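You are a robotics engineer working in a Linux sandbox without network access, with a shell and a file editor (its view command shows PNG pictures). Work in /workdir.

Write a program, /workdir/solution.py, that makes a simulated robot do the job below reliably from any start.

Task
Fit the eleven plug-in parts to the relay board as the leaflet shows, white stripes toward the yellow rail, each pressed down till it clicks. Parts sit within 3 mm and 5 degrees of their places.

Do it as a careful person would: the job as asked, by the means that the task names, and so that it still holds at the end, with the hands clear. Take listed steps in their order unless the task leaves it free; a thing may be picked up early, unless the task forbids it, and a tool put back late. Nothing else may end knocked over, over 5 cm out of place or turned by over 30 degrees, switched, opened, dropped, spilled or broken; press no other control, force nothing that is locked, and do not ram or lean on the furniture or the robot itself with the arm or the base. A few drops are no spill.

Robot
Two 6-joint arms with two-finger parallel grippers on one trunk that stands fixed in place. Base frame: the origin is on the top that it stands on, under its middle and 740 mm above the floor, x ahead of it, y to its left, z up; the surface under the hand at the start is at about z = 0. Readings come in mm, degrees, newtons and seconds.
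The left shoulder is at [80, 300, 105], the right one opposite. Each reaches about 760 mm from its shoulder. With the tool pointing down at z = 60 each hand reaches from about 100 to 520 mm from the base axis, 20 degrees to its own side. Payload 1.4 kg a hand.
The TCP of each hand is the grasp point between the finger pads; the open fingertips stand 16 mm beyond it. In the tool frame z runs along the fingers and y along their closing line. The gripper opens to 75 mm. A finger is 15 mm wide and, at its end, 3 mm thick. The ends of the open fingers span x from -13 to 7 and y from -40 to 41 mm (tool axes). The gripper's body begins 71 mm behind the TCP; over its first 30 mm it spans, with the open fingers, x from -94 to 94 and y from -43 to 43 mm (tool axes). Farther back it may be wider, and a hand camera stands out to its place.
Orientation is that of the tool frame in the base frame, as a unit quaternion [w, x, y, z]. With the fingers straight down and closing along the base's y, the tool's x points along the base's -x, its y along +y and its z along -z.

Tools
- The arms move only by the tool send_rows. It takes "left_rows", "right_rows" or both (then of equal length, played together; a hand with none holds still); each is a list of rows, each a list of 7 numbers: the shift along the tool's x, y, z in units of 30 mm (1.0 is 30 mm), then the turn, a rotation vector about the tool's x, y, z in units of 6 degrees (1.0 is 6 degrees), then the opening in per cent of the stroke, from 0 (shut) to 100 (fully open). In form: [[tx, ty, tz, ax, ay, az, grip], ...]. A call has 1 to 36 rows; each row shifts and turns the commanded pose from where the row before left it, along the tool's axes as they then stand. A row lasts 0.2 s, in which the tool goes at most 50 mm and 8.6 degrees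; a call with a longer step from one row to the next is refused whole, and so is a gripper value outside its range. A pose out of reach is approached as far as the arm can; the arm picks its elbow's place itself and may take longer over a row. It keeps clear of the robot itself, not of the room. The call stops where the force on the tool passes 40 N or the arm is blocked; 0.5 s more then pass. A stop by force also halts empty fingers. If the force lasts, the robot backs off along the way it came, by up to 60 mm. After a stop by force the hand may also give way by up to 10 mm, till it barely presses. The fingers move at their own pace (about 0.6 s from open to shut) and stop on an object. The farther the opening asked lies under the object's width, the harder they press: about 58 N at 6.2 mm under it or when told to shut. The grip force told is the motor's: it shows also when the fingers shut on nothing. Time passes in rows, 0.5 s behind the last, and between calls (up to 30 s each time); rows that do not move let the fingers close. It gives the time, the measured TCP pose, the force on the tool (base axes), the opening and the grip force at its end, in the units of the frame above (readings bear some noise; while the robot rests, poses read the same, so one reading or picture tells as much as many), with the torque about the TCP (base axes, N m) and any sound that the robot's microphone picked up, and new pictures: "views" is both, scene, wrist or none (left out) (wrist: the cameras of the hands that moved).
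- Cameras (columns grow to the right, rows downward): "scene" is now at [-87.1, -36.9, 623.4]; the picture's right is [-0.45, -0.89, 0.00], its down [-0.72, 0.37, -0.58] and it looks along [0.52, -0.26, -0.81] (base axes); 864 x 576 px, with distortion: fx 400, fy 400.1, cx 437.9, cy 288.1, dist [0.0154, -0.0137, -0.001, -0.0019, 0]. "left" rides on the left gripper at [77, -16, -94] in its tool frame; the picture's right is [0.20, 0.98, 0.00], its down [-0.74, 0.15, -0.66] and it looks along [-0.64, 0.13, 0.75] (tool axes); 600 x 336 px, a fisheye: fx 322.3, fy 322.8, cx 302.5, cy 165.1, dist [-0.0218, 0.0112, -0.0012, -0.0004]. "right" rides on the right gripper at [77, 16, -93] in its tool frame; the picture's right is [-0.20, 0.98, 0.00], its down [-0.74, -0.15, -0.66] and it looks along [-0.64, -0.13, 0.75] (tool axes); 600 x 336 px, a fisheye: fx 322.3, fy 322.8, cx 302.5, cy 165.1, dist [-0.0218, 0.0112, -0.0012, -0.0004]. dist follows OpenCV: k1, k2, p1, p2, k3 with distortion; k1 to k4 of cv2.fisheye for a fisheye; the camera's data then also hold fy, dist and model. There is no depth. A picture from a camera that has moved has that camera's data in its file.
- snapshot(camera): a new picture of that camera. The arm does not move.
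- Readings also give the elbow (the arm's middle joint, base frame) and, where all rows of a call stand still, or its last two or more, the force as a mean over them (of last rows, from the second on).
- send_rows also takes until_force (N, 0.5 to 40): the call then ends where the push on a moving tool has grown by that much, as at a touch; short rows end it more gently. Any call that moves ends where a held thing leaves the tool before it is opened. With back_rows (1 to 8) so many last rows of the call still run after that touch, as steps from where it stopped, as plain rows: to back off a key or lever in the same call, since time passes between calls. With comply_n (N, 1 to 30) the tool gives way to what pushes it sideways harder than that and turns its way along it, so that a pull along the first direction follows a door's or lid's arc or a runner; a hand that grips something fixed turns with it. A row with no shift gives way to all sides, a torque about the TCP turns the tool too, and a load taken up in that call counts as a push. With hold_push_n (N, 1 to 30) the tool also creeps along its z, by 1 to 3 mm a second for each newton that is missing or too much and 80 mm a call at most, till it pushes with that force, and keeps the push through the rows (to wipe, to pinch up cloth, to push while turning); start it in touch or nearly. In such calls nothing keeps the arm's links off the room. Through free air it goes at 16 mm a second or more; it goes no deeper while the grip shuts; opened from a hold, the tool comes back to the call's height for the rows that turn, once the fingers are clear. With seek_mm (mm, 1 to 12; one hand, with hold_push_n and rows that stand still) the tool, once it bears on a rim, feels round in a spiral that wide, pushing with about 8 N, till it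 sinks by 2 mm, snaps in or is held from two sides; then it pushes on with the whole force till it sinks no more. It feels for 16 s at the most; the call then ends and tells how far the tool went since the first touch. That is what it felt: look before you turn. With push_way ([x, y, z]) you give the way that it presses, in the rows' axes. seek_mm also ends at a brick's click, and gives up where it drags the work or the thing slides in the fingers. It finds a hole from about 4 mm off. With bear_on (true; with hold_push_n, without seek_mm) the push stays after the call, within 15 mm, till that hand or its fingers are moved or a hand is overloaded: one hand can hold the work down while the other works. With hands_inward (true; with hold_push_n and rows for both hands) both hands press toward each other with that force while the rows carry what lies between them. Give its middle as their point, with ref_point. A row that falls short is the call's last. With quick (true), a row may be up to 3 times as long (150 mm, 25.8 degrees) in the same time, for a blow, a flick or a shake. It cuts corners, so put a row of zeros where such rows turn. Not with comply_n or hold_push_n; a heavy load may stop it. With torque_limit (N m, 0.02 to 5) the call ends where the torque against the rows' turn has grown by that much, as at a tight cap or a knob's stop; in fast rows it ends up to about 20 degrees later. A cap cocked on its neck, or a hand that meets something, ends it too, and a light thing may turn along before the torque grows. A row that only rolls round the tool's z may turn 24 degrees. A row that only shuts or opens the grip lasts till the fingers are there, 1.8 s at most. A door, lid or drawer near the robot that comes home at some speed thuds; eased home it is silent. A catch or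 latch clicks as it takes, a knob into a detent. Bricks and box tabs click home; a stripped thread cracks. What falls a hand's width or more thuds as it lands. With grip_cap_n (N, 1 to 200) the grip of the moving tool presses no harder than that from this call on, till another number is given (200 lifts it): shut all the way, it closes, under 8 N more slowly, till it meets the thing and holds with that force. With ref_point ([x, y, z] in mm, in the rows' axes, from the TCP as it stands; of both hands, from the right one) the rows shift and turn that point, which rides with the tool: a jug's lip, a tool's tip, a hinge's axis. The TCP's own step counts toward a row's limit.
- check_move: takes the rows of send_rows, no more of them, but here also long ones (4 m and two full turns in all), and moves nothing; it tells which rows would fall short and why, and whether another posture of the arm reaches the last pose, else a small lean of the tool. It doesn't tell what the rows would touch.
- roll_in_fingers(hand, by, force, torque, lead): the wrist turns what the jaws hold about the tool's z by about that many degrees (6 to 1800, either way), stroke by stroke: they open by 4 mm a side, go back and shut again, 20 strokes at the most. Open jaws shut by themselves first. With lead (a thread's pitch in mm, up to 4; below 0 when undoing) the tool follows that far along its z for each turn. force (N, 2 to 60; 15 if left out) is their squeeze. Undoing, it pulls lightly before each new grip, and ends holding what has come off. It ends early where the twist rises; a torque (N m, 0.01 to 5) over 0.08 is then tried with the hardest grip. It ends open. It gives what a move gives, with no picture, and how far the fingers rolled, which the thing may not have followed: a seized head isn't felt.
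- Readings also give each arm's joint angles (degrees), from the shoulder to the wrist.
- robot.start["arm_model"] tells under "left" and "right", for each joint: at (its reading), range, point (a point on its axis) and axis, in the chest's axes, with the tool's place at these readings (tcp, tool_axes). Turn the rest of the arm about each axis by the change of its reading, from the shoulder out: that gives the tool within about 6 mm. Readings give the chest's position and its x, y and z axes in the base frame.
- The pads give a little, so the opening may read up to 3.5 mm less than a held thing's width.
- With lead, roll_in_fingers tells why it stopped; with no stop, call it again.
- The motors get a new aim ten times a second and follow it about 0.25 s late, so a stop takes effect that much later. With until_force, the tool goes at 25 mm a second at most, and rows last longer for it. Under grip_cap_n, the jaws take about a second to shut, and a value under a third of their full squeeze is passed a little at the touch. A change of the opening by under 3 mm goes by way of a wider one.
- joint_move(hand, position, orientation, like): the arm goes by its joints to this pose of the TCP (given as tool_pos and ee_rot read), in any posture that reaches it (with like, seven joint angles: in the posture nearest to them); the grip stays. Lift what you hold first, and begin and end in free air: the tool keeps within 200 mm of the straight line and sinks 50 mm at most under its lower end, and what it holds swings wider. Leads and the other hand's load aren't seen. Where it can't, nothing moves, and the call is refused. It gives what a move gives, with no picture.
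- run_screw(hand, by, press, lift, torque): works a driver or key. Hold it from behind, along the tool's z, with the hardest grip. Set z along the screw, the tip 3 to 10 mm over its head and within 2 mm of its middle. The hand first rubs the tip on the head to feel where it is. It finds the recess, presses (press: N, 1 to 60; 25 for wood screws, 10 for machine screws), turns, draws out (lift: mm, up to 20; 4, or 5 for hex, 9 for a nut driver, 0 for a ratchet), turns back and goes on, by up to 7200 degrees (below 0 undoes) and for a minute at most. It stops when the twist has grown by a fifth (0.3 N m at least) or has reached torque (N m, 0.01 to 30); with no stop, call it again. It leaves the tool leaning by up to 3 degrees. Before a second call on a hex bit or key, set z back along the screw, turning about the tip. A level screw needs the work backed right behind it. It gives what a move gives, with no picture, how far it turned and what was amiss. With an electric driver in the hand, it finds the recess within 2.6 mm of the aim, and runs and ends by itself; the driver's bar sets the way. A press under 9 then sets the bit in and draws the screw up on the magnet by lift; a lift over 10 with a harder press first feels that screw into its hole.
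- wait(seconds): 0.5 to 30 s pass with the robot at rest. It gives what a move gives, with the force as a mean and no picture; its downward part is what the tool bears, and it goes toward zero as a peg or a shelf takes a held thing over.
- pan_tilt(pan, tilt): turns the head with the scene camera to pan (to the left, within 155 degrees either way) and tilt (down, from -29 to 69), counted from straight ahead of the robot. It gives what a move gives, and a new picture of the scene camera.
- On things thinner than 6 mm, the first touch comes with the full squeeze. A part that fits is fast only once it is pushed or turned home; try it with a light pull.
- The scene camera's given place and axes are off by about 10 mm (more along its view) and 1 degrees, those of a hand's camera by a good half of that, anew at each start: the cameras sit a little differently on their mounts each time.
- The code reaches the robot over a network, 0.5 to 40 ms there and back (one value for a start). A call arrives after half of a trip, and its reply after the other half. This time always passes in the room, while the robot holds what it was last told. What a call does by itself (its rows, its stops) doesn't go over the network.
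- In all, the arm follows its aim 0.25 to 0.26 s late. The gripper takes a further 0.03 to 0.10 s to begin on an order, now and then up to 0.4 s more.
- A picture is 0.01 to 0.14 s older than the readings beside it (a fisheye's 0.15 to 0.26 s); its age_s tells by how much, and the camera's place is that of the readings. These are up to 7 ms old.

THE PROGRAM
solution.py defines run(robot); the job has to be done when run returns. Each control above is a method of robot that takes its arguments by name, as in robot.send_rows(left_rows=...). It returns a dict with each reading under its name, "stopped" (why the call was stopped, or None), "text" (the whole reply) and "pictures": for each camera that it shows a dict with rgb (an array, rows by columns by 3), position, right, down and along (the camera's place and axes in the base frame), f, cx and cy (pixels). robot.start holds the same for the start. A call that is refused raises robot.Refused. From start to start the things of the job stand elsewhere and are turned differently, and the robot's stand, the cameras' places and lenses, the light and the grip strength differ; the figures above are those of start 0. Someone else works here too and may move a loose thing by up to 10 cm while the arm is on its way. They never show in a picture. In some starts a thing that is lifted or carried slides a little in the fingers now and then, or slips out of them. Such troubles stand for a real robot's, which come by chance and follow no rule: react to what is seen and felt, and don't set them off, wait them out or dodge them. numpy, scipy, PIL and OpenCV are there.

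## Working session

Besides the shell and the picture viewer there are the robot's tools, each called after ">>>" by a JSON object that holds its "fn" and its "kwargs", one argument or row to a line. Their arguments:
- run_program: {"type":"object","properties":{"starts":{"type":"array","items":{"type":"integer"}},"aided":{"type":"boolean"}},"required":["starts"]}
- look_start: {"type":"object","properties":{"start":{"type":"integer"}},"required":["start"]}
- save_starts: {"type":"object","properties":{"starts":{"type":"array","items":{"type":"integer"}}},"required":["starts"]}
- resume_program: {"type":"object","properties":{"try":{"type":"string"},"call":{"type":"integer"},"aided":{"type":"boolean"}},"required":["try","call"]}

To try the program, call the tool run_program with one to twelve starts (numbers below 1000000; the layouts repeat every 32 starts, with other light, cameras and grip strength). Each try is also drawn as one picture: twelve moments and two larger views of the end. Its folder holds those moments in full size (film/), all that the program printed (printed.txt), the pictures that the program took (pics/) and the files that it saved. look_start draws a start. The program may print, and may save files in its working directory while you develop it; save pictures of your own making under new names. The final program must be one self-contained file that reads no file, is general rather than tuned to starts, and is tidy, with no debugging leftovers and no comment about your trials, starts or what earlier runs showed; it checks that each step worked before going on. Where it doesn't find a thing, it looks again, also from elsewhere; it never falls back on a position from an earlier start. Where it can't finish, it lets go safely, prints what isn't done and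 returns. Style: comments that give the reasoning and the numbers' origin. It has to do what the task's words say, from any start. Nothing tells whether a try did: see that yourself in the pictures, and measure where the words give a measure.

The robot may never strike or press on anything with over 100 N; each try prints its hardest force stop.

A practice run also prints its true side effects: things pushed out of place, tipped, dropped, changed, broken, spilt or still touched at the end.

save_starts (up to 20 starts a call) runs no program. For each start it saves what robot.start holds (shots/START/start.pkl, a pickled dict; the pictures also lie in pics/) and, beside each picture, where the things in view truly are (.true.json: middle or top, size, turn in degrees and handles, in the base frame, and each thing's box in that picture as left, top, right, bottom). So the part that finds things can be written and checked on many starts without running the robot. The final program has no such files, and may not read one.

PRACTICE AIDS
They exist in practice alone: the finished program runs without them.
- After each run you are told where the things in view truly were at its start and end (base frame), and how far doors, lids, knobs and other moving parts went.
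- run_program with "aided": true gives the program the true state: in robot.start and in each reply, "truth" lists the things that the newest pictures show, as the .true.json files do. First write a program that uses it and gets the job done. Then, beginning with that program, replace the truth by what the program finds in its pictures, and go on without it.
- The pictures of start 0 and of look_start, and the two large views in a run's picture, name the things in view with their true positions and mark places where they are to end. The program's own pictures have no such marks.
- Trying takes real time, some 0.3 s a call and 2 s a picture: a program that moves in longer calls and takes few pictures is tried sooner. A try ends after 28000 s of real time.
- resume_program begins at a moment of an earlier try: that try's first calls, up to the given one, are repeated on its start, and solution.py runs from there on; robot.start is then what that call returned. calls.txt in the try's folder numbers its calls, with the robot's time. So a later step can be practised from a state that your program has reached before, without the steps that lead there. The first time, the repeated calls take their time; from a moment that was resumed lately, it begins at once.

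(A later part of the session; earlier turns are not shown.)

```bash
cd /workdir; cat src/60_cell.py src/64_inventory.py
```

```text
# --------------------------------------------------------------------- the work place

def attitude(pitch, tilt, spin):
    """Tool axes at heading 0: fingers pitched outward, tilted sideways, and spun about themselves."""
    return about_y(-pitch) @ about_x(tilt) @ np.diag([-1.0, 1, -1]) @ about_z(spin)


ATTITUDES = np.array([attitude(*angles) for angles in itertools.product(
    range(-30, 76, 15), range(-45, 46, 15), range(-110, 111, 22))])
LEANING = np.array([attitude(pitch, 0, spin) for pitch in (-42, -20, 0, 25, 45) for spin in (-90, 0, 90)])
BENCH_GRID = np.stack(np.meshgrid(np.arange(-100, 950, 10.0), np.arange(-1100, 800, 10.0), 0.0,
                                  indexing="ij"), -1)[:, :, 0]


def arm_blocks(arm, posture):
    tool, joints, _ = arm.chain(posture)
    return ([post(*arm.base[:2], 48, 165), Block(tool, (-94, -62, -100), (5, 62, 16), 3),
             rod(joints[5], apply(tool, (-44, 0, -100)), 42),
             rod(apply(tool, (-20, 0, -125)), apply(tool, palm_spheres(arm.hand)[-1, :3]), 22)]
            + [rod(joints[i], joints[i + 1], 48) for i in (1, 2, 3)])


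class Cell:
    """The robot together with what it has seen of its work place."""

    # No part stands higher than this (a relay is 38 mm tall); the hands travel above it.
    PART_HEIGHT = 40.0

    def __init__(self, robot):
        self.robot = robot
        self.arms = {hand: Arm(robot, hand) for hand in BASES}
        self.survey = Survey(self.arms)
        self.tints, self.bare = {}, np.zeros(BENCH_GRID.shape[:2], bool)
        self.board = self.leaflet = self.wall = None
        self.clear_now, self.seen_unclearly, self.calibrated = self.bare, False, set()
        self.kitting, self.spots, self.parts, self.fitted = [], [], [], {}

    # ---- pictures

    def develop(self, data, arm=None):
        """A camera's data as a picture with a calibrated pose and balanced colours."""
        picture = Picture(data, arm)
        self.survey.place(picture)
        if self.tints.get(picture.camera) is None:
            # The strip between the arms' bases is bench; the scene camera then shows the rest.
            x, y = BENCH_GRID[..., 0], BENCH_GRID[..., 1]
            bench = self.bare if arm else (x > 85) & (x < 330) & (np.abs(y) < 260)
            self.tints[picture.camera] = picture.bench_tint(BENCH_GRID[bench])
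        tint = self.tints[picture.camera]
        picture.balance(log_chroma(BENCH_COLOUR) if tint is None else tint)
        if not arm:
            pixels = picture.project(BENCH_GRID)
            picture.bare = picture.shows(pixels) & (likeness(picture.sample(picture.rgb, pixels), "bench") > 0.5)
            self.bare |= picture.bare
        return picture

    def snap(self, arm):
        """A picture of a hand's camera. Each sight of the board improves the calibration."""
        arm.come_to_rest()
        picture = self.develop(self.robot.snapshot(camera=arm.hand)["pictures"][arm.hand], arm)
        corners = apply(self.board.pose, BOARD.corners)
        in_view = picture.shows(picture.project(corners)) & ((corners - picture.eye) @ picture.pose[:3, 2] > 0)
        if arm in self.calibrated and not arm.load and in_view.mean() > 0.25:
            fit = Fit([picture], BOARD, self.board.pose, stiffness(5, 1), (10, 7, 4, 2, 2), self.bodies([self.board]))
            if fit.share > 0.5 and fit.matched > 120:
                self.survey.add(picture, fit, self.board)
                self.survey.solve([picture], wary=True)
        return picture

    def overlook(self, point):
        """A picture of the scene camera, turned toward a point on the bench."""
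        tilt = np.degrees(np.arctan2(620, np.hypot(*point[:2]) + 85))
        reply = self.robot.pan_tilt(pan=float(heading_of(point)), tilt=float(min(tilt, 68)))
        return self.develop(reply["pictures"]["scene"])

    # ---- obstacles

    def obstacles(self, arm, without=(), alone=False):
        """Blocks for all that stands on the bench, the wall, and the rest of the robot. `alone`
        takes the other arm to be drawn back by then."""
        board, leaflet, doubt = self.board.pose, self.leaflet.pose, self.leaflet.doubt
        neck = twisted(np.eye(4), self.survey.stands["scene"], np.zeros(3))
        blocks = [post(*neck[:2, 3], 56, 60), post(*neck[:2, 3], 32, 130), rod(*apply(neck, [(0, 0, 96), (-178, 0, 600)]), 26),
                  *(Block(pose(each.stand[:3, :3], each.base), (-38, -102, -50), (38, 102, 20))
                    for each in self.arms.values()),
                  Block(board, (-1500, self.wall, -100), (1500, self.wall + 500, 1500), 12),
                  Block(leaflet @ CARD, (-210, 0, 0), (210, 12, 296), doubt),
                  Block(leaflet, (-210 - doubt, -96.5, -50), (210 + doubt, 96.5 + doubt, 3)),
                  Block(leaflet, (-100, 0, 0), (100, 96.5, 200), doubt)]
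        sideways = np.array([1, 1, 0]) * self.board.doubt
        blocks += [Block(board, low - sideways, high + sideways) for low, high in BOARD_LIMITS]
        blocks += [thing.block() for thing in (*self.kitting, *self.parts, *self.fitted.values(), *self.spots)
                   if thing not in without]
        for other in self.arms.values():
            if other is not arm:
                blocks += arm_blocks(other, PARKED[other.hand] if alone else other.posture)
        return blocks

    def bodies(self, without=()):
        return [thing.body for thing in (self.board, self.leaflet, *self.kitting, *self.parts, *self.fitted.values())
                if thing not in without]

    def ground(self, points):
        """Height of the flat surface under each point: bench, kitting block, plate or PCB."""
        heights = np.zeros(np.shape(points)[:-1])
        slabs = [(self.board.pose, (147, 90), 4), (self.board.pose, (125, 88), PCB_TOP)]
        for frame, half, top in slabs + [(block.pose, (85, 70), 12) for block in self.kitting]:
            local = np.abs((points[..., :2] - frame[:2, 3]) @ frame[:2, :2])
            heights = np.where((local[..., 0] < half[0]) & (local[..., 1] < half[1]), top, heights)
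        return heights

    def room(self, arm, without=(), travel=False, alone=False):
        return Room(arm, self.obstacles(arm, without, alone) + [flat_top(self.PART_HEIGHT if travel else 0)])

    def bare_places(self):
        """Free places on the bench where the hands can stand in the most attitudes: one for
        each arm, and two for both."""
        inner = cv2.erode(self.bare.astype(np.uint8), np.ones((7, 7))) > 0
        points = BENCH_GRID[::3, ::3][inner[::3, ::3]]
        blocks = self.obstacles(None, alone=True)
        free = gaps(blocks, points[:, None] + UP, np.zeros(1), 90).min(1)
        points, free = points[free > 40], free[free > 40]
        scopes = []
        for arm in self.arms.values():
            headings = np.array([about_z(heading_of(point - arm.base)) for point in points])
            tools = np.tile(np.eye(4), (len(points), len(LEANING), 1, 1))
            tools[..., :3, :3] = headings[:, None] @ LEANING
            tools[..., :3, 3] = points[:, None] + 14 * UP - 8 * tools[..., :3, 2]
            costs = hold_costs(self.room(arm, alone=True), tools, 30.0, 5)
            scopes.append((1 / costs).sum(1) * (1 + free / 90))
        places = []
        for scope in (*scopes, *[np.minimum(*scopes) + 0.1 * np.sqrt(np.prod(scopes, 0))] * 2):
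            scope = scope * np.all([np.linalg.norm(points - place, axis=1) > 80 for place in places] + [scope > 0], 0)
            if scope.any():
                places.append(points[scope.argmax()])
        return places

    # ---- moving

    def way_to(self, arm, posture, opening=None, alone=False):
        wide = arm.load.width if arm.load else max(arm.opening if opening is None else opening, arm.width)
        if arm.spare(posture) < 0 or own_gaps(arm, posture[None], wide)[0] < 0:
            return None
        room = self.room(arm, travel=True, alone=alone)
        return room.route(arm.posture, posture, wide, arm.load and arm.load.spheres)

    def can_go(self, arm, posture, opening=None):
        return self.way_to(arm, posture, opening, alone=True) is not None

    def go(self, arm, posture, opening=None):
        """Swing to a posture by a free way, and come to rest there."""
        for other in self.arms.values():
            if other is not arm and not other.parked:
                self.park(other)
        arm.parked = False
        for _ in range(3):
            way = self.way_to(arm, posture, opening)
            if way is None:
                raise Setback("no free way")
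            arrived = arm.swing(way, opening=opening, rest=1)
            self.check_grip(arm)
            if arrived:
                return
            if arm.reply["stopped"]:
                break
        raise Setback(f"the {arm.hand} arm did not arrive: {arm.reply['stopped']}")

    def check_grip(self, arm):
        """If the part has left the fingers, it is sought under them."""
        load = arm.load
        if load and (arm.width < min(4, load.width - 5) or "left the" in (arm.reply["stopped"] or "")):
            arm.load = None
            self.spots.append(Spot(load.kind.colour, arm.tool[:3, 3] * [1, 1, 0] + 12 * UP, 500))
            raise Setback(f"the {load.kind.name} has slipped out")

    def park(self, arm):
        way = self.room(arm, travel=True).route(arm.posture, PARKED[arm.hand], STROKE)
        if way is None or not arm.swing(way, opening=STROKE):
            raise Setback(f"the {arm.hand} arm cannot be drawn back")
        arm.parked = True

    def viewpoints(self, arm, point, distances, above=0.2):
        """Free postures in which the camera sees a point `above` (radians) the picture's middle,
        clear of the open fingers. Gives them with the unit vectors from the point to the camera,
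        and with a merit for a near and open view."""
        mount = self.survey.mount(arm.hand)
        sight = mount[:3, :3] @ [0, -np.sin(above), np.cos(above)]
        axes = about_z(heading_of(point - arm.base)) @ ATTITUDES
        tools = np.tile(np.eye(4), (len(distances), len(axes), 1, 1))
        tools[..., :3, :3] = axes
        for row, distance in zip(tools, distances):
            row[:, :3, 3] = point - axes @ (mount[:3, 3] + distance * sight)
        tools = tools.reshape(-1, 4, 4)
        postures, toward = arm.postures_for(tools), -tools[:, :3, :3] @ sight
        ranges = np.repeat(distances, len(axes))
        keep = np.flatnonzero((arm.spare(postures) > 7) & (toward[:, 2] > 0.3))
        # Close to the point the line of sight may graze things; it is less open then.
        blocks = [block for block in self.obstacles(arm, alone=True) if block.distance(point) > 2]
        lines = point + toward[keep, None] * np.linspace(20, 130, 12)[:, None]
        openness = gaps(blocks, lines, np.zeros(12), 15).min(1)
        free = (openness > 0) & (self.room(arm, travel=True, alone=True).clearance(postures[keep], STROKE) > 10)
        free &= own_gaps(arm, postures[keep], STROKE) > 16
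        keep = keep[free]
        return postures[keep], toward[keep], 4 * openness[free] - 0.4 * ranges[keep]

    # ---- calibration

    def find_fixtures(self, picture):
        """Board, leaflet and wall from a scene picture, as far as they show."""
        # A whole board scores 1.6 to 1.9 and a whole leaflet 1.4 to 1.8.
        if self.board is None:
            frame, score = find_pattern(picture, BOARD_PATTERN, np.array([350.0, -100]), 400,
                                        np.arange(-180, 180, 7.5))
            if score < 1.0:
                return
            self.board = Thing("board", BOARD, frame, doubt=15)
        fit = Fit([picture], BOARD, self.board.pose, stiffness(25, 2), (5, 4, 3, 2, 2))
        if fit.share > 0.4:
            self.survey.add(picture, fit, self.board)
            self.survey.solve([picture])
        yaws = heading_of(self.board.pose[:, 0]) + np.arange(-30, 31, 5)
        frame, score = find_pattern(picture, LEAFLET_PATTERN, apply(self.board.pose, (0, 270, 0)), 250, yaws)
        if score > 1.0:
            self.leaflet = Thing("leaflet", LEAFLET, frame, doubt=self.board.doubt + 8)
        if self.leaflet:
            # Where the wall's foot is hidden, take it to be right behind the leaflet.
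            behind = apply(inverse(self.board.pose) @ self.leaflet.pose, (0, 96.5, 0))[1]
            self.wall = wall_distance(picture, self.board.pose) or self.wall or behind

    def sight_fingers(self, picture):
        """The fingers' outline tells how the camera sits on its mount. True if it was found."""
        fit = fit_fingers(picture)
        if fit.share > 0.4:
            self.survey.add(picture, fit)
            self.survey.solve([picture])
        return fit.share > 0.4

    def sight_board(self, picture):
        """Fit the board in a hand's picture and add that to the survey; None if it fails."""
        others = self.bodies([self.board])
        prior = stiffness(20, 4)
        fit = Fit([picture], BOARD, self.board.pose, prior, (6, 4, 2, 2), others)
        if fit.share < 0.55:
            yaws = heading_of(self.board.pose[:, 0]) + np.arange(-12, 13, 4)
            frame, _ = find_pattern(picture, BOARD_PATTERN, self.board.pose[:3, 3], 70, yaws)
            again = Fit([picture], BOARD, frame, prior, (16, 12, 9, 6, 4, 3, 2, 2), others)
            fit = max(fit, again, key=lambda f: f.matched)
        if fit.share < 0.45 or fit.matched < 60:
            return None
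        self.survey.add(picture, fit, self.board)
        self.survey.solve([picture])
        return fit

    def calibrate(self, arm, count):
        """Look at the board in postures that differ as much as they can."""
        postures, toward, merit = self.viewpoints(arm, apply(self.board.pose, (0, 0, PCB_TOP + 10)), (220, 290), 0.1)
        merit = 100 * toward[:, 2] + merit / 2
        used, seen = np.empty((0, 6)), 0
        while seen < count and len(used) < min(count + 4, len(postures)):
            novelty = np.linalg.norm((postures[:, None] - used) * [2, 1, 1, 1, 1, 0.5], axis=2)
            posture = postures[np.argmax(merit + novelty.min(1, initial=200) * (seen > 0)
                                         - 1000 * (novelty < 15).any(1))]
            used = np.vstack([used, posture])
            if not self.can_go(arm, posture, STROKE):
                continue
            self.go(arm, posture, STROKE)
            picture = self.snap(arm)
            if len(used) <= 2:
                self.sight_fingers(picture)
            seen += self.sight_board(picture) is not None
        if seen < 2:
            raise Setback(f"the {arm.hand} hand's camera cannot make out the board")
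        return seen

# ------------------------------------------------------------- keeping track of the parts

class Inventory(Cell):
    """Finds the loose parts, and keeps what is known of them up to date."""

    def on_bench(self, points):
        """Whether points are in front of the wall, near the board, and within an arm's length."""
        x, y, _ = np.moveaxis(apply(inverse(self.board.pose), points), -1, 0)
        reach = np.min([np.linalg.norm(points - arm.base, axis=-1) for arm in self.arms.values()], 0)
        return (np.abs(x) < 620) & (y > -400) & (y < self.wall - 20) & (reach > 60) & (reach < 830)

    def unhidden(self, picture, point, without=()):
        """Whether a part at this point would show well."""
        if not in_good_view(picture, point, 25 if picture.fisheye else 15):
            return False
        distance, ray = np.linalg.norm(point - picture.eye), unit(point - picture.eye)
        fan = unit(point + 12 * np.vstack([axes_along(ray).T, -axes_along(ray).T]) - picture.eye)
        if (cast(picture.fingers, picture.eye, fan)[1] >= 0).any():
            return False
        line = point - ray * np.arange(20, distance - 100, 15)[:, None]
        arms = [arm for arm in self.arms.values() if arm.hand != picture.camera]
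        return (cast(self.bodies(without), picture.eye, ray[None])[0][0] > distance - 15
                and all(block.distance(line).min(initial=99) > 20
                        for arm in arms for block in arm_blocks(arm, arm.posture)))

    def notice(self, picture, held=(), sure=None):
        """Bring the spots and the parts (but for one that is `sure`) up to date where this
        picture shows the bench."""
        if picture.fisheye:
            for thing in (*self.kitting, self.leaflet):
                self.refit(picture, thing)
        for part in list(self.parts):
            if part is not sure and self.unhidden(picture, part.middle, [part]):
                rings = picture.project(part.middle + np.array([5, 10, 15])[:, None, None] * SIGHT_LINES[::6])
                if loose_likeness(picture.sample(picture.rgb, rings), part.kind.colour).mean() < 0.05:
                    self.parts.remove(part)
        found = [spot for spot in coloured_patches(picture, [*self.bodies(), *held], self.ground)
                 if self.on_bench(spot.middle)]
        # A known part's edge may show beside its model, the more so from far away.
        found = [spot for spot in found if not any(
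            part.kind.colour == spot.colour and np.linalg.norm(part.middle - spot.middle) < (16 if picture.fisheye else 35)
            for part in (*self.parts, *self.fitted.values()))]
        self.spots = [old for old in self.spots if not self.unhidden(picture, old.middle) and not any(
            new.colour == old.colour and np.linalg.norm(new.middle - old.middle) < 45 for new in found)]
        for spot in sorted(found, key=lambda spot: -spot.area):
            # A stripe can cut a part's patch in two.
            if not any(other.colour == spot.colour and np.linalg.norm(other.middle - spot.middle) < 26
                       for other in self.spots):
                self.spots.append(spot)

    def refit(self, picture, thing):
        """Set a kitting block or the leaflet right, as far as a hand's picture shows its edges."""
        if thing.block().distance(picture.eye) > 300:
            return
        if thing.shape is KITTING_BLOCK:
            self.seek_block(picture, thing, 110)
        reaches = (20, 14, 10, 6, 3, 2) if thing.doubt > 4 else (8, 5, 3, 2)
        fit = Fit([picture], thing.shape, thing.pose, thing.prior(thing.doubt, 0.3 * thing.doubt, 1, 0.3),
                  reaches, self.bodies([thing]))
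        if fit.share > 0.4 and fit.matched > 15:
            thing.pose = pose(about_z(heading_of(fit.pose[:, 0])), fit.pose[:3, 3] * [1, 1, 0])
            thing.doubt = max(0.5 * thing.doubt, 1.5 if thing.shape is KITTING_BLOCK else 4)

    def seek_block(self, picture, block, reach):
        """Move a kitting block to where the picture clearly suits it better. Gives the score
        there: 1.5 if all of the block shows."""
        place, yaw = block.pose[:2, 3], heading_of(block.pose[:, 0])
        here = lay_template(picture, BLOCK_PATTERN, place - 9, place + 9, [yaw], 3)[0].max()
        frame, score = find_pattern(picture, BLOCK_PATTERN, place, reach, yaw + np.arange(-90, 90, 7.5))
        if score > max(here + (0.1 if block.doubt > 4 else 0.4), 0.55):
            block.pose, block.doubt = frame, 10
        return score

    def look_round(self):
        """Draw the arms back and look over the whole bench with the head. Gives the kitting
        blocks that did not show well."""
        for arm in self.arms.values():
            if not arm.parked:
                self.park(arm)
        pictures = [self.overlook(apply(self.board.pose, (x, -60, 0))) for x in (0, -300, 300)]
        self.find_fixtures(pictures[0])
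        unclear = []
        for side, picture in zip((-1, 1), pictures[1:]):
            self.survey.place(picture)
            beside = self.board.pose @ pose(position=(300 * side, 0, 0))
            known = [block for block in self.kitting if np.linalg.norm(block.middle - beside[:3, 3]) < 300]
            block = known[0] if known else Thing("kitting block", KITTING_BLOCK, beside, doubt=10)
            score = self.seek_block(picture, block, 200)
            if score > 0.4 and not known:
                self.kitting.append(block)
            if 0.4 < score < 1.35 and block.doubt > 4:
                unclear.append(block)
        self.clear_now = np.any([picture.bare for picture in pictures], 0)
        for picture in pictures:
            self.notice(picture)
        return unclear

    def look_down(self, arm, point):
        """Take note of what a hand's camera sees round a point, from as steeply as it can."""
        postures, toward, merit = self.viewpoints(arm, point + 12 * UP, (220, 280), 0.2)
        for choice in np.argsort(-150 * toward[:, 2] - merit)[:5]:
            if self.can_go(arm, postures[choice], STROKE):
                self.go(arm, postures[choice], STROKE)
                picture = self.snap(arm)
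                self.notice(picture)
                return picture
        return None

    def nearest_arm(self, point):
        """The right arm, which has the board, takes all that it reaches as well as the left."""
        return min(self.arms.values(), key=lambda arm: np.linalg.norm(point - arm.base)
                   + (0 if arm is self.fitter else 90))

    @property
    def fitter(self):
        return min(self.arms.values(), key=lambda arm: np.linalg.norm(self.board.middle - arm.base))

    def inspect(self, spot, arm=None):
        """Look at a spot from two sides or more, till it is clear what lies there, and how."""
        arm, point = arm or self.nearest_arm(spot.middle), spot.middle
        kinds = [kind for kind in KINDS.values() if kind.colour == spot.colour]
        pictures, tried, best = [], np.empty((0, 3)), None
        for _ in range(6):
            postures, toward, merit = self.viewpoints(arm, point, (150, 185, 230), 0.25)
            if not len(postures):
                break
            novelty = np.linalg.norm(toward[:, None] - tried, axis=2).min(1, initial=2)
            merit += 70 * np.minimum(novelty, 1.1) - 60 * np.abs(toward[:, 2] - (0.75 if pictures else 0.95))
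            if best and best.kind.striped and best.stripe < 25:
                merit += 80 * toward @ best.pose[:3, 2]
            order = np.argsort(0.1 * np.abs(postures - arm.posture).max(1) - merit)[:8]
            choice = next((index for index in order if self.can_go(arm, postures[index], STROKE)), None)
            if choice is None:
                break
            tried = np.vstack([tried, toward[choice]])
            self.go(arm, postures[choice], STROKE)
            picture = self.snap(arm)
            self.notice(picture)
            near = [other.middle for other in self.spots
                    if other.colour == spot.colour and np.linalg.norm(other.middle - point) < 125]
            if near:
                seen_at = min(near, key=lambda middle: np.linalg.norm(middle - point))
                if np.linalg.norm(seen_at - point) > 30:
                    # It is not where it was, so the earlier pictures no longer hold.
                    pictures, tried, best = [], tried[:0], None
                point = point if best else seen_at
            elif len(tried) > 1 and not (best and best.filled > 0.5):
                break
            if not in_good_view(picture, point, 35):
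                continue
            pictures = pictures[-2:] + [picture]
            guesses = locate(kinds, pictures, point, self.bodies(), self.ground)
            best = guesses[0] if guesses else None
            if best and best.filled > 0.5:
                point = best.middle
            if best and len(pictures) > 1 and is_clear(guesses, len(tried)):
                return self.enter(best, pictures)
        self.seen_unclearly = not len(tried) or bool(best and best.filled > 0.5)
        self.forget_spots(spot.colour, point)
        return None

    def forget_spots(self, colour, point):
        self.spots = [spot for spot in self.spots
                      if spot.colour != colour or np.linalg.norm(spot.middle - point) > 28]

    def enter(self, guess, pictures):
        """Take a part into the list. It also serves the survey as a landmark."""
        part = Thing(guess.kind, guess.kind.shape, guess.start if guess.resting else guess.pose, guess.resting, 1.0)
        part.pose = guess.pose
        for picture in pictures:
            fit = Fit([picture], part.shape, part.pose, stiffness(3, 2), (6, 4, 3, 2, 2), self.bodies())
            if fit.share > 0.5:
                self.survey.add(picture, fit, part)
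        self.survey.solve(pictures)
        self.parts.append(part)
        self.forget_spots(guess.kind.colour, part.middle)
        self.notice(pictures[-1])
        return part


def is_clear(guesses, looks):
    """Whether the best guess fits well, shows its stripe, and has no rival. After more looks
    less is asked, as a part in a corner never shows whole."""
    best, patience = guesses[0], 0.06 * max(looks - 2, 0)

    def differs(guess):
        angle = angle_of(inverse(best.pose) @ guess.pose)
        if not best.kind.striped:
            angle = min(angle, angle_of(about_z(180) @ (inverse(best.pose) @ guess.pose)[:3, :3]))
        return guess.kind is not best.kind or angle > 20

    rival = max([guess.merit for guess in guesses if differs(guess)], default=0)
    return (best.filled > 0.72 - patience and best.fit.share > 0.5 - patience
            and rival < (0.94 + patience / 3) * best.merit
            and (best.stripe > 25 or not best.kind.striped or looks > 3))
```

```bash
cd /workdir; cat src/70_grasp.py src/72_rough.py src/74_plan.py
```

```text
# ---------------------------------------------------------------------- choosing a grasp

# How far the fingers lean from a part's upright, about their closing line.
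LEANS = np.r_[np.arange(-180, -60, 15), np.arange(-60, 61, 5), np.arange(75, 180, 15)]


def sides_of(kind):
    """The pairs of faces that the fingers can close on: heading of the faces, their middle, the
    width across them, their length, and their lowest and highest z."""
    solids = [points for material, points in kind.shape.solids if material == kind.colour]
    body = solids[0] if kind.striped else np.vstack(solids)
    (wide, deep, _), heights = np.ptp(body, axis=0), (body[:, 2].min(), body[:, 2].max())
    sides = [(heading, np.zeros(3), *((wide, deep) if heading % 180 else (deep, wide)), heights)
             for heading in (0, 90, 180, 270)]
    if kind.name == "buzzer":
        # Its can is round: the pads meet it along a line, from any side.
        can = solids[1]
        sides += [(heading, can.mean(0) * [1, 1, 0], np.ptp(can[:, 0]), 8, (heights[1], can[:, 2].max()))
                  for heading in range(0, 360, 30)]
    return sides


class Grasps:
    """All grasps on a kind of part: the tool's poses in the part's frame, the widths held, and
    costs that rise as the pads get less to hold. `seating` ones stay above a socket's rim."""

    def __init__(self, kind):
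        rim = next(seat_of(name, kind)[1] for name in PARTS if PARTS[name] == kind.name)
        entries = [entry for side in sides_of(kind) for lean in LEANS.tolist() for entry in self.on_side(side, lean, rim)]
        self.frames, self.widths, self.costs, self.seating = (np.array(column) for column in zip(*entries))

    @staticmethod
    def on_side(side, lean, rim):
        """For one lean, the best place of the fingertips under each set of limits."""
        heading, middle, width, length, (bottom, top) = side
        on_can = middle.any()
        if on_can and (abs(lean) > 50 or lean % 10):
            return
        axes = about_y(lean) @ np.diag([-1.0, 1, -1])
        face, tips = (np.array(list(itertools.product(np.arange(-half, half + 0.1, step), [0], heights)))
                      for half, step, heights in ((length / 2 - 0.5, 1.0, np.arange(bottom + 0.5, top, 1.0)),
                                                  (length / 2 // 1 + 3, 1.0, np.arange(bottom - 2, top, 0.75))))
        x, _, z = np.moveaxis((face - tips[:, None]) @ axes, -1, 0)
        # The pad is 14 mm wide and is counted from 1 to 26 mm behind the fingertip.
        covered = (x > -8) & (x < 6) & (z < -1) & (z > -26)
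        area = covered.sum(1)
        merit = np.minimum(area, 240) + 0.1 * area - 14 * np.abs(covered @ face[:, 0]) / np.maximum(area, 1)
        outline = tips[:, None] + np.array([(5.6, 0, 0), (-6.6, 0, 0), (-29.6, 0, -29)]) @ axes.T
        lowest, farthest = outline[..., 2].min(1), (-np.sign(lean) * outline[..., 0]).max(1)
        above_rim = lowest > max(rim + 1.5, bottom + 1 if on_can else 0)
        standing, lying = lowest > 2, farthest < length / 2 - (0.5 if length < 10 else 2)
        shallow = np.where(covered, z, 0).min(1) > -10
        limits = [above_rim] * (abs(lean) <= 60) + [standing & shallow] * (abs(lean) <= 60 and lean % 10 == 0)
        if abs(lean) >= 30 and not on_can:
            limits += [above_rim & lying] * (abs(lean) <= 60) + [lying] * (lean % 15 == 0)
        for best in {np.argmax(np.where(limit, merit, -999)) for limit in limits}:
            if area[best] >= 36 and merit[best] > 10:
                frame = pose(about_z(heading), middle) @ pose(axes, tips[best] - FINGERTIP * axes[:, 2])
                yield frame, width, 12 / np.sqrt(area[best]), above_rim[best] and abs(lean) <= 60


def hold_costs(room, tools, widths, play, steepest=0.3):
    """For tool poses of any array shape, the cost of holding a part there with the fingers
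    `play` mm off each side; infinite where the arm cannot get there or something is in the way."""
    arm = room.arm
    postures = arm.postures_for(tools)
    spare = arm.spare(postures)
    costs = np.full(spare.shape, np.inf)
    possible = (spare > 3) & (tools[..., 2, 2] < -steepest)
    possible[possible] = (carried(tools[possible], room.palm)[..., 2] - room.palm[:, 3]).min(1) > room.PALM_MARGIN
    widths = np.broadcast_to(widths, spare.shape)
    for width in np.unique(widths[possible]):
        chosen = possible & (widths == width)
        found = room.gaps(postures[chosen], width + 2 * play, most=12)
        own = own_gaps(arm, postures[chosen], width + 2 * play)
        # The last block is the bench, which the fingertips may graze.
        gap = np.minimum(found[:, :-1].min(1), (own - 1) / 3)
        costs[chosen] = np.where((gap > 0.2) & (found[:, -1] > 0.1), 2.5 / (np.maximum(gap, 0) + 1), np.inf)
    # The arm is surer with its joints off their ends and its fingers near upright.
    return costs + 0.08 * np.maximum(15 - spare, 0) + 1.5 * (1 + tools[..., 2, 2])


grasps_on = functools.cache(Grasps)


def way_out(room, tool, opening, load=None, distance=40):
    """The end of the freest straight way from a tool pose, or None. Empty fingers leave a part
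    sideways to their closing line; a load goes straight up where the arm can do that."""
    back, up = -tool[:3, 2], UP if load else unit(UP - tool[:3, 1] * tool[2, 1])
    found = []
    for rank, way in enumerate((up, unit(up + back), back)):
        line = np.array([shifted(tool, step * way) for step in np.linspace(0, distance, 9)])
        postures = room.arm.postures_for(line)
        free = room.clearance(postures, opening, load and load.spheres, most=4)
        if room.arm.spare(postures).min() > 1.5 and free[1:].min() > min(free[0], 1) - 0.5:
            found.append((free[1:].mean() - rank * (1 if load else 0.1), rank, line[-1]))
    return max(found)[2] if found else None


def squared_up(in_tool, grasp):
    """Closing, the pads turn a part's faces square to them and bring it to their middle."""
    across, point = in_tool[:3, :3] @ grasp[:3, 1], apply(in_tool @ grasp, (0, 0, 8))
    return twisted(in_tool, np.r_[0, -point[1], 0, rotvec_of(turn_between(across, [0, 1, 0]))], point)


class Load:
    """A part in a hand: its pose in the tool frame, and the width at which it is held."""

    def __init__(self, kind, in_tool, width):
        self.kind, self.in_tool, self.width = kind, in_tool, width

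    @property
    def spheres(self):
        return shape_spheres(self.kind.shape, self.in_tool)

    def body(self, tool):
        return self.kind.shape, tool @ self.in_tool

# ---------------------------------------------------------------- parts that lie awkwardly

FINE_ATTITUDES = np.array([attitude(*angles) for angles in itertools.product(
    np.arange(-45, 83, 7.5), range(-45, 46, 15), range(-110, 111, 10))])


def rough_grasps(room, part):
    """Grasps that are only good for fetching a part: on any two opposite faces, and up to 35
    degrees askew. Gives (cost, tool pose, room that the part needs between the fingers)."""
    arm, shape, kind = room.arm, part.shape, part.kind
    body = np.vstack([points for material, points in shape.solids if material == kind.colour])
    bulk = grid_in(shape.low, shape.high, 3)
    bulk = np.vstack([bulk[shape.distance(bulk) < 0.5], shape.hull])
    steps = np.array(list(itertools.product(np.arange(-14, 14.1, 2), [0], np.arange(-16, 13, 1.5))))
    tools, widths, costs = [], [], []
    for axes in about_z(heading_of(part.middle - arm.base)) @ FINE_ATTITUDES:
        closing = np.abs(axes[:, 1] @ part.pose[:3, :3])
        across = closing.argmax()
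        tool = pose(axes, part.middle - FINGERTIP * axes[:, 2])
        if closing[across] < 0.81 or arm.spare(arm.postures_for(shifted(tool, -14 * axes[:, 2]))) < 0:
            continue
        to_tool, covered = inverse(tool) @ part.pose, []
        for end in (shape.low, shape.high):
            low, high = np.where(np.arange(3) == across, end, [body.min(0) + 1, body.max(0) - 1])
            x, _, z = np.moveaxis(apply(to_tool, grid_in(low, high, 2)) - steps[:, None], -1, 0)
            covered.append(4 * ((np.abs(x + 0.6) < 6) & (z < FINGERTIP - 1.5) & (z > -10)).sum(1))
        area = np.minimum(*covered)
        x, y, z = np.moveaxis(apply(to_tool, bulk) - steps[area > 18, None], -1, 0)
        passed = (z < FINGERTIP + 1) & (x < 8) & (x > -9 - 0.85 * np.maximum(14 - z, 0))
        near, far = np.where(passed, y, 99).min(1), np.where(passed, y, -99).max(1)
        places = steps[area > 18] + np.outer((near + far) / 2, [0, 1, 0])
        tools += [shifted(tool, axes @ place) for place in places]
        widths += list(2 * np.ceil((far - near) / 2))
        costs += list(16 / np.sqrt(area[area > 18]) + 12 * (1 - closing[across]) + (across == 2))
    if not tools:
        return []
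    tools, widths, costs = np.array(tools), np.array(widths), np.array(costs)
    tips = np.array([carried(tools, np.array([(x, 0, FINGERTIP)]))[:, 0, 2] for x in (-6.6, 5.4)]).min(0)
    keep = np.flatnonzero((tips - np.abs(tools[:, 2, 1]) * (widths / 2 + 4) > 0.5) & (widths < STROKE - 8)
                          & (arm.spare(arm.postures_for(tools)) > 3))
    keep = np.random.default_rng(0).permutation(keep)[:15000]
    costs = costs[keep] + hold_costs(room, tools[keep], widths[keep], 1.5)
    return [(costs[i], tools[keep[i]], widths[keep[i]]) for i in np.argsort(costs)[:300] if costs[i] < np.inf]


def drag_shifts(room, part):
    """Shifts along the bench that a part has room for, the most useful first: away from what
    stands around it, and to between 230 and 600 mm from the arm's base."""
    outline = shape_spheres(part.shape, shifted(part.pose, 1.5 * UP))[:, :3]
    blocks = [block for block in room.blocks[:-1] if block.distance(part.middle * [1, 1, 0] + outline[:, 2].min() * UP)
              > 1.6 or block.distance(part.middle) < 0]
    found = []
    for heading, length in itertools.product(range(0, 360, 15), (30, 45, 65)):
        shift = length * about_z(heading)[:, 0]
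        free = gaps(blocks, outline + np.linspace(0, 1, 8)[:, None, None] * shift, 0, 20).min(1)
        reach = np.linalg.norm((part.middle + shift - room.arm.base)[:2])
        if free[1:].min() > min(free[0], 2) - 0.2:
            found.append((free[-1] - 0.6 * max(reach - 600, 230 - reach, 0) - 0.05 * length, heading, length, shift))
    return [entry[-1] for entry in sorted(found, reverse=True)]


def drag_touches(room, part, shift):
    """Tool poses in which the shut fingertips bear on a part's top and can make the shift."""
    arm, eye = room.arm, part.middle + 900 * UP
    rays = unit(part.middle + grid_in((-24, -24, 0), (24, 24, 0), 2) - eye)
    depth, body, _, normal = cast([part.body], eye, rays)
    points = eye + rays * depth[:, None]
    on_top = (body == 0) & (normal[:, 2] > 0.7)
    on_top &= points[:, 2] > points[on_top, 2].max(initial=0) - (4 if part.resting else 12)
    inset = cv2.distanceTransform(on_top.reshape(25, 25).astype(np.uint8), cv2.DIST_L2, 3).ravel() * 2
    points, inset = points[inset > 3], inset[inset > 3]
    # Pressed behind its middle, a part is less ready to tip; but the tips must stay on it.
    offsets = (points - part.middle) @ about_z(heading_of(shift))
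    merit = np.minimum(inset, 6) - 0.1 * np.abs(offsets[:, 0] + 5) - 0.5 * np.abs(offsets[:, 1])
    points, merit = points[merit > merit.max(initial=-99) - 5], merit[merit > merit.max(initial=-99) - 5]
    axes = about_z(heading_of(part.middle - arm.base)) @ FINE_ATTITUDES
    axes = axes[(axes[:, 2, 0] < 0.15 - 0.9 * axes[:, 2, 2]) & (axes[:, 2, 0] > -0.9)]
    corners = axes @ np.array([(x, y, FINGERTIP - 1) for x in (-6.6, 5.4) for y in (-2.9, 2.9)]).T
    weights = np.exp(-corners[:, 2:] / 0.7)
    tools = np.tile(np.eye(4), (len(points), len(axes), 1, 1))
    tools[..., :3, :3] = axes
    tools[..., :3, 3] = points[:, None] - (corners * weights).sum(2) / weights.sum(2)
    costs = np.repeat(-0.3 * merit, len(axes))
    tools = tools.reshape(-1, 4, 4)
    keep = np.flatnonzero(arm.spare(arm.postures_for(tools)) > 3)
    keep = np.random.default_rng(0).permutation(keep)[:4000]
    tools, costs = tools[keep], costs[keep]
    # The hand follows the part down if that gives way.
    for move in (0 * UP, shift / 2 - 3 * UP, shift - 5 * UP):
        costs = costs + hold_costs(room, pose(position=move) @ tools, 0.0, 0, steepest=0.1) / 3
    return [tools[i] for i in np.argsort(costs)[:40] if costs[i] < np.inf]

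# ------------------------------------------------------------------- planning a part's way

class Plan:
    """The cheapest way of a part into its seat, if need be by way of bare places on the bench,
    where it is set down to be taken anew or by the other hand."""

    REGRASP = 3.0       # what one more setting down costs, next to the costs of `hold_costs`
    PLAY = 3.0          # the least room between an open finger and the part

    def __init__(self, cell, kind, seats, without=()):
        self.cell, self.kind, self.seats, self.grasps = cell, kind, seats, grasps_on(kind)
        self.rooms = {arm: cell.room(arm, without, alone=True) for arm in cell.arms.values()}
        self.seating = {arm: np.where(self.grasps.seating, self.holding(arm, seats).min(0), np.inf)
                        for arm in self.rooms}

    def holding(self, arm, frames):
        """Costs of holding the part in each of these poses (rows) by each grasp (columns)."""
        return hold_costs(self.rooms[arm], frames[:, None] @ self.grasps.frames, self.grasps.widths, self.PLAY)

    def stops(self):
        """Poses in which the part can be set down, the cost of going on from each, and for each
        arm the cost of bringing it there, and on, by each grasp."""
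        kind, frames, risks = self.kind, [], []
        # A fuse cannot stand on its blades, and a part on its top gains nothing.
        ways = [way for way in kind.lying[:5] if kind.striped or abs(way[2, 0]) < 0.1 and way[2, 2] < 0.5]
        for place, way, heading in itertools.product(self.cell.bare_places(), ways, range(0, 360, 15)):
            axes = about_z(heading) @ way
            middle, lowest = axes @ kind.shape.middle, (kind.shape.hull @ axes[2]).min()
            frames.append(pose(axes, place - (*middle[:2], lowest)))
            risks.append(self.REGRASP + (way[2, 2] < 0.5))
        frames = np.array(frames).reshape(-1, 4, 4)
        holds = {arm: self.holding(arm, frames) for arm in self.rooms}
        onward = self.seating
        for _ in range(3):
            values = risks + np.min([(holds[arm] + self.grasps.costs + onward[arm]).min(1) for arm in holds], 0)
            onward = {arm: np.minimum(self.seating[arm], (holds[arm] + values[:, None]).min(0, initial=np.inf))
                      for arm in holds}
        return frames, values, onward

    def picks(self, part, penalty):
        """The arms and grasps to take the part with, and their costs, cheapest first."""
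        here = {arm: self.holding(arm, part.pose[None])[0] + self.grasps.costs + penalty(arm) for arm in self.rooms}
        costs = {arm: here[arm] + self.seating[arm] for arm in here}
        # A way by a bare place costs 7 or so at the least; it need not be planned if it cannot win.
        if min(cost.min() for cost in costs.values()) > 7:
            costs = {arm: here[arm] + self.stops[2][arm] for arm in here}
        return sorted(((cost[index], arm, index) for arm, cost in costs.items()
                       for index in np.flatnonzero(cost < np.inf)), key=lambda entry: entry[0])

    def destinations(self, arm, load, may_seat=True):
        """Where a part, held as it is, can go: (is a seat, pose), the best first."""
        def costs(frames):
            return hold_costs(self.rooms[arm], frames @ inverse(load.in_tool), load.width, self.PLAY - 1)

        seating = costs(self.seats) if may_seat else np.full(len(self.seats), np.inf)
        for index in np.argsort(seating):
            if seating[index] < 6:
                yield True, self.seats[index]
        frames, values, _ = self.stops
        staging = costs(frames) + np.minimum(values, 100)
        for index in np.argsort(staging)[:20]:
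            if staging[index] < np.inf:
                yield False, frames[index]
```

```bash
cd /workdir; cat src/78_hands.py
```

```text
# ------------------------------------------------------------------------ handling parts

def in_axes(frame, information):
    """An information matrix that is given in a frame's axes, in those of the base."""
    axes = np.kron(np.eye(2), frame[:3, :3])
    return axes @ information @ axes.T


class Hands(Inventory):
    """Takes parts up and sets them down. Each step is aimed from a picture taken just before."""

    def approach(self, arm, target):
        """A slow straight move that ends at a touch. Gives how far it stayed short, in mm. The
        joints' friction alone can stop it once, so only a try that gains nothing is a touch."""
        way = unit((target - arm.tool)[:3, 3])
        for _ in range(4):
            before = arm.tool
            arm.slide(target, 10, rest=1, until_force=13)
            short, gained = (target - arm.tool)[:3, 3] @ way, (arm.tool - before)[:3, 3] @ way
            if short < 1.2:
                return 0.0
            if gained < 0.7 and (arm.reply["stopped"] or arm.force @ way < -5):
                break
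        arm.relax()
        return short

    def leave(self, arm, without=()):
        """Draw the hand out from between things."""
        room = self.room(arm, without)
        for distance in (40, 20):
            end = way_out(room, arm.tool, arm.width, arm.load, distance)
            if end is not None:
                return arm.slide(end, 14, rest=1)
        return arm.slide(shifted(arm.tool, -30 * arm.tool[:3, 2]), 10, rest=1)

    def recheck(self, picture, part):
        """Fit a part anew in a close picture. If it is not as it was, it becomes a spot again."""
        bodies = self.bodies([part])
        crop = Crop(picture, part.middle, part.kind.colour, bodies)
        moved = crop.likeliest(part.kind, part.pose, grid_in((-12, -12, 0), (12, 12, 0), 2), UP, (-6, 0, 6), part.middle)
        guess = max((Guess(part.kind, start, part.resting, [crop], bodies, part.prior(2.5, 3, 1.2, 0.7))
                     for start in (part.pose, moved)), key=lambda guess: guess.filled + 1.5 * guess.fit.share)
        if guess.fit.share < 0.3 or guess.filled + 1.5 * guess.fit.share < 1.2:
            self.lose(part)
            self.notice(picture)
            raise Setback(f"the {part.kind.name} is not where it was")
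        self.notice(picture, sure=part)
        return guess.pose

    def lose(self, part, shift=0.0):
        """The part has to be looked at again before anything more is done with it."""
        if part in self.parts:
            self.parts.remove(part)
        self.spots.append(Spot(part.kind.colour, part.middle + shift, 500))

    def reach_for(self, arm, part, tool, opening):
        """Bring the fingers to a pose at a part, aimed anew from 40 mm away. Gives the part's
        pose in the tool frame."""
        hover = way_out(self.room(arm, [part], alone=True), tool, opening)
        if hover is None:
            raise Setback("no straight way to the part")
        self.go(arm, arm.postures_for(hover), opening)
        way, grasp = hover[:3, 3] - tool[:3, 3], inverse(part.pose) @ tool
        seen = self.recheck(self.snap(arm), part)
        tool = within_reach(arm, seen @ grasp)
        arm.slide(within_reach(arm, shifted(tool, 0.7 * way)), rest=1)
        short = self.approach(arm, tool)
        if short > 4:
            self.leave(arm, [part])
            self.lose(part)
            raise Setback(f"the fingers met something {short:.0f} mm early")
        arm.settle(shifted(tool, (short and short + 0.7) * unit(way)), 1.2)
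        return inverse(arm.tool) @ seen

    def pick(self, arm, part, grasp, width, rough=False):
        """Take a part by a grasp (the tool's pose in the part's frame) and lift it."""
        room, tool = self.room(arm, [part], alone=True), part.pose @ grasp
        # Open as wide as leaves the fingers as far from other things as from the part.
        plays = np.array([8, 6, 4.5, 3, 2, 1.5])
        free = [room.gaps(arm.postures_for(tool[None]), width + 2 * play)[0] for play in plays]
        free = [gap[:-1].min() if gap[-1] > min(free[-1][-1], 1.5) - 0.3 else -1 for gap in free]
        opening = min(width + 2 * plays[np.argmax(np.minimum(free, plays))], STROKE)
        in_tool = self.reach_for(arm, part, tool, opening)
        arm.send([], opening=0, rest=1, grip_cap_n=25 if rough else 200)
        # The pads give by up to 3.5 mm.
        if not (arm.width > 4 if rough else width - 4.5 < arm.width < width + 2.5):
            felt = arm.width
            arm.send([], opening=opening, rest=1)
            self.leave(arm, [part])
            self.lose(part)
            raise Setback(f"the fingers closed to {felt:.1f} mm, not {width:.1f}")
        self.parts.remove(part)
        arm.load = Load(part.kind, in_tool if rough else squared_up(in_tool, grasp), arm.width + 1 if rough else width)
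        self.leave(arm)
        self.check_grip(arm)

    def sight_load(self, picture, load):
        """Find how the part now sits in the fingers. It can slide between the pads and turn about
        their closing line, but hardly in other ways. False if it is not made out."""
        kind, tool = load.kind, picture.tool
        expected, pivot = tool @ load.in_tool, apply(tool, (0, 0, 8))
        bodies = self.bodies()
        crop = Crop(picture, apply(expected, kind.shape.middle), kind.colour, bodies)
        slides = grid_in((-10, 0, -8), (10, 0, 12), 2) @ tool[:3, :3].T
        slid = crop.likeliest(kind, expected, slides, tool[:3, 1], range(-40, 41, 5), pivot)
        kept, moved = (Guess(kind, start, False, [crop], bodies, in_axes(tool, stiffness([s, 0.5, s], [1, 2 * s, 1])))
                       for start, s in ((expected, 1.0), (slid, 3)))
        # The farther it would have slid, the more clearly that has to show.
        due = 1.04 + 0.004 * angle_of(inverse(expected) @ moved.pose) + 0.01 * np.linalg.norm(moved.middle - kept.middle)
        guess = moved if moved.merit > due * kept.merit and moved.fit.share > kept.fit.share - 0.02 else kept
        load.in_tool = inverse(tool) @ guess.pose
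        return guess.filled + 1.5 * guess.fit.share > 0.65

    def look_at_load(self, arm):
        """A picture in which the load has been found anew."""
        self.check_grip(arm)
        picture = self.snap(arm)
        if abs(arm.width - arm.load.width + 1) > 3.5 or not self.sight_load(picture, arm.load):
            raise Setback(f"the {arm.load.kind.name} sits amiss in the fingers")
        return picture

    def set_down(self, arm, frame):
        """Set the load down in a pose, and see how it has come to rest."""
        load = arm.load
        hover = way_out(self.room(arm, alone=True), frame @ inverse(load.in_tool), load.width, load)
        if hover is None:
            raise Setback("no straight way down")
        self.go(arm, arm.postures_for(hover))
        picture = self.look_at_load(arm)
        self.notice(picture, [load.body(picture.tool)])
        tool = frame @ inverse(load.in_tool)
        if hold_costs(self.room(arm), shifted(tool, 1.5 * UP)[None], load.width, 1)[0] == np.inf:
            raise Setback("the part cannot be set down as it now sits")
        arm.slide(shifted(tool, 7 * UP), 14, rest=1)
        part = self.lower_and_release(arm, tool)
        flat = laid_flat(load.kind, part.pose, self.ground)
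        if flat is not None:
            part.pose, part.resting = flat, True
        part.pose = self.recheck(self.snap(arm), part)

    def lower_and_release(self, arm, tool):
        """Lower the load till it bears on the bench, and let go of it."""
        load = arm.load
        self.approach(arm, shifted(tool, -6 * UP))
        self.check_grip(arm)
        part = Thing(load.kind, load.kind.shape, arm.tool @ load.in_tool, False, 1.5)
        arm.load = None
        arm.send([], opening=load.width + 12, rest=1)
        self.leave(arm)
        self.parts.append(part)
        return part

    def put_aside(self, arm):
        """Set the load down on a bare place just as it hangs in the fingers."""
        load, room = arm.load, self.room(arm, alone=True)
        # The fingers may also be brought nearer to upright, by turning about their closing line.
        axes = np.array([about_z(heading) @ turn(share * rotvec_of(turn_between(arm.tool[:3, 2], -UP))) @ arm.tool[:3, :3]
                         for share in (0, 0.3, 0.6, 1) for heading in range(0, 360, 15)])
        lowest = np.vstack([load.spheres, finger_spheres(load.width + 12)])
        heights = -(axes[:, 2] @ lowest[:, :3].T - lowest[:, 3]).min(1)
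        tools = np.array([[pose(rotation, place + (height + 0.5) * UP) for rotation, height in zip(axes, heights)]
                          for place in self.bare_places()]).reshape(-1, len(axes), 4, 4)
        costs = hold_costs(room, tools, load.width, 6) + np.repeat([0, 3, 5, 6], 24)
        costs += np.linalg.norm(tools[..., :3, 3] - self.fitter.base, axis=-1) / 200
        for index in np.argsort(costs.ravel())[:30]:
            tool = tools.reshape(-1, 4, 4)[index]
            hover = way_out(room, tool, load.width, load) if costs.flat[index] < np.inf else None
            if hover is not None and self.can_go(arm, arm.postures_for(hover)):
                self.go(arm, arm.postures_for(hover))
                return self.lose(self.lower_and_release(arm, tool))
        raise Setback("no place to put the part")

    def drag(self, arm, part, tool, shift):
        """Draw a part along the bench: the fingertips grip better on it than it does on the bench."""
        raised = shifted(tool, 3 * UP)
        self.reach_for(arm, part, raised, 0.0)
        start, tip = shifted(arm.tool, -3 * UP), (0, 0, FINGERTIP)
        shares = np.r_[0, 0, 0, np.linspace(0, 1, int(np.linalg.norm(shift) / 3))]
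        arm.bear([shifted(start, share * shift) for share in shares], [-4 * UP + 2 * unit(shift) * (share > 0) for share in shares], tip)
        gone = (arm.tool - start)[:3, 3] * [1, 1, 0]
        self.leave(arm, [part])
        self.lose(part, gone)


def within_reach(arm, tool):
    """The pose itself, or one up to 6 mm nearer to the arm's base if that is needed."""
    inward = unit((arm.base - tool[:3, 3]) * [1, 1, 0])
    for distance in np.arange(0, 6.1, 0.5):
        if arm.spare(arm.postures_for(shifted(tool, distance * inward))) > 0.5:
            return shifted(tool, distance * inward)
    raise Setback("the part is out of reach")
```

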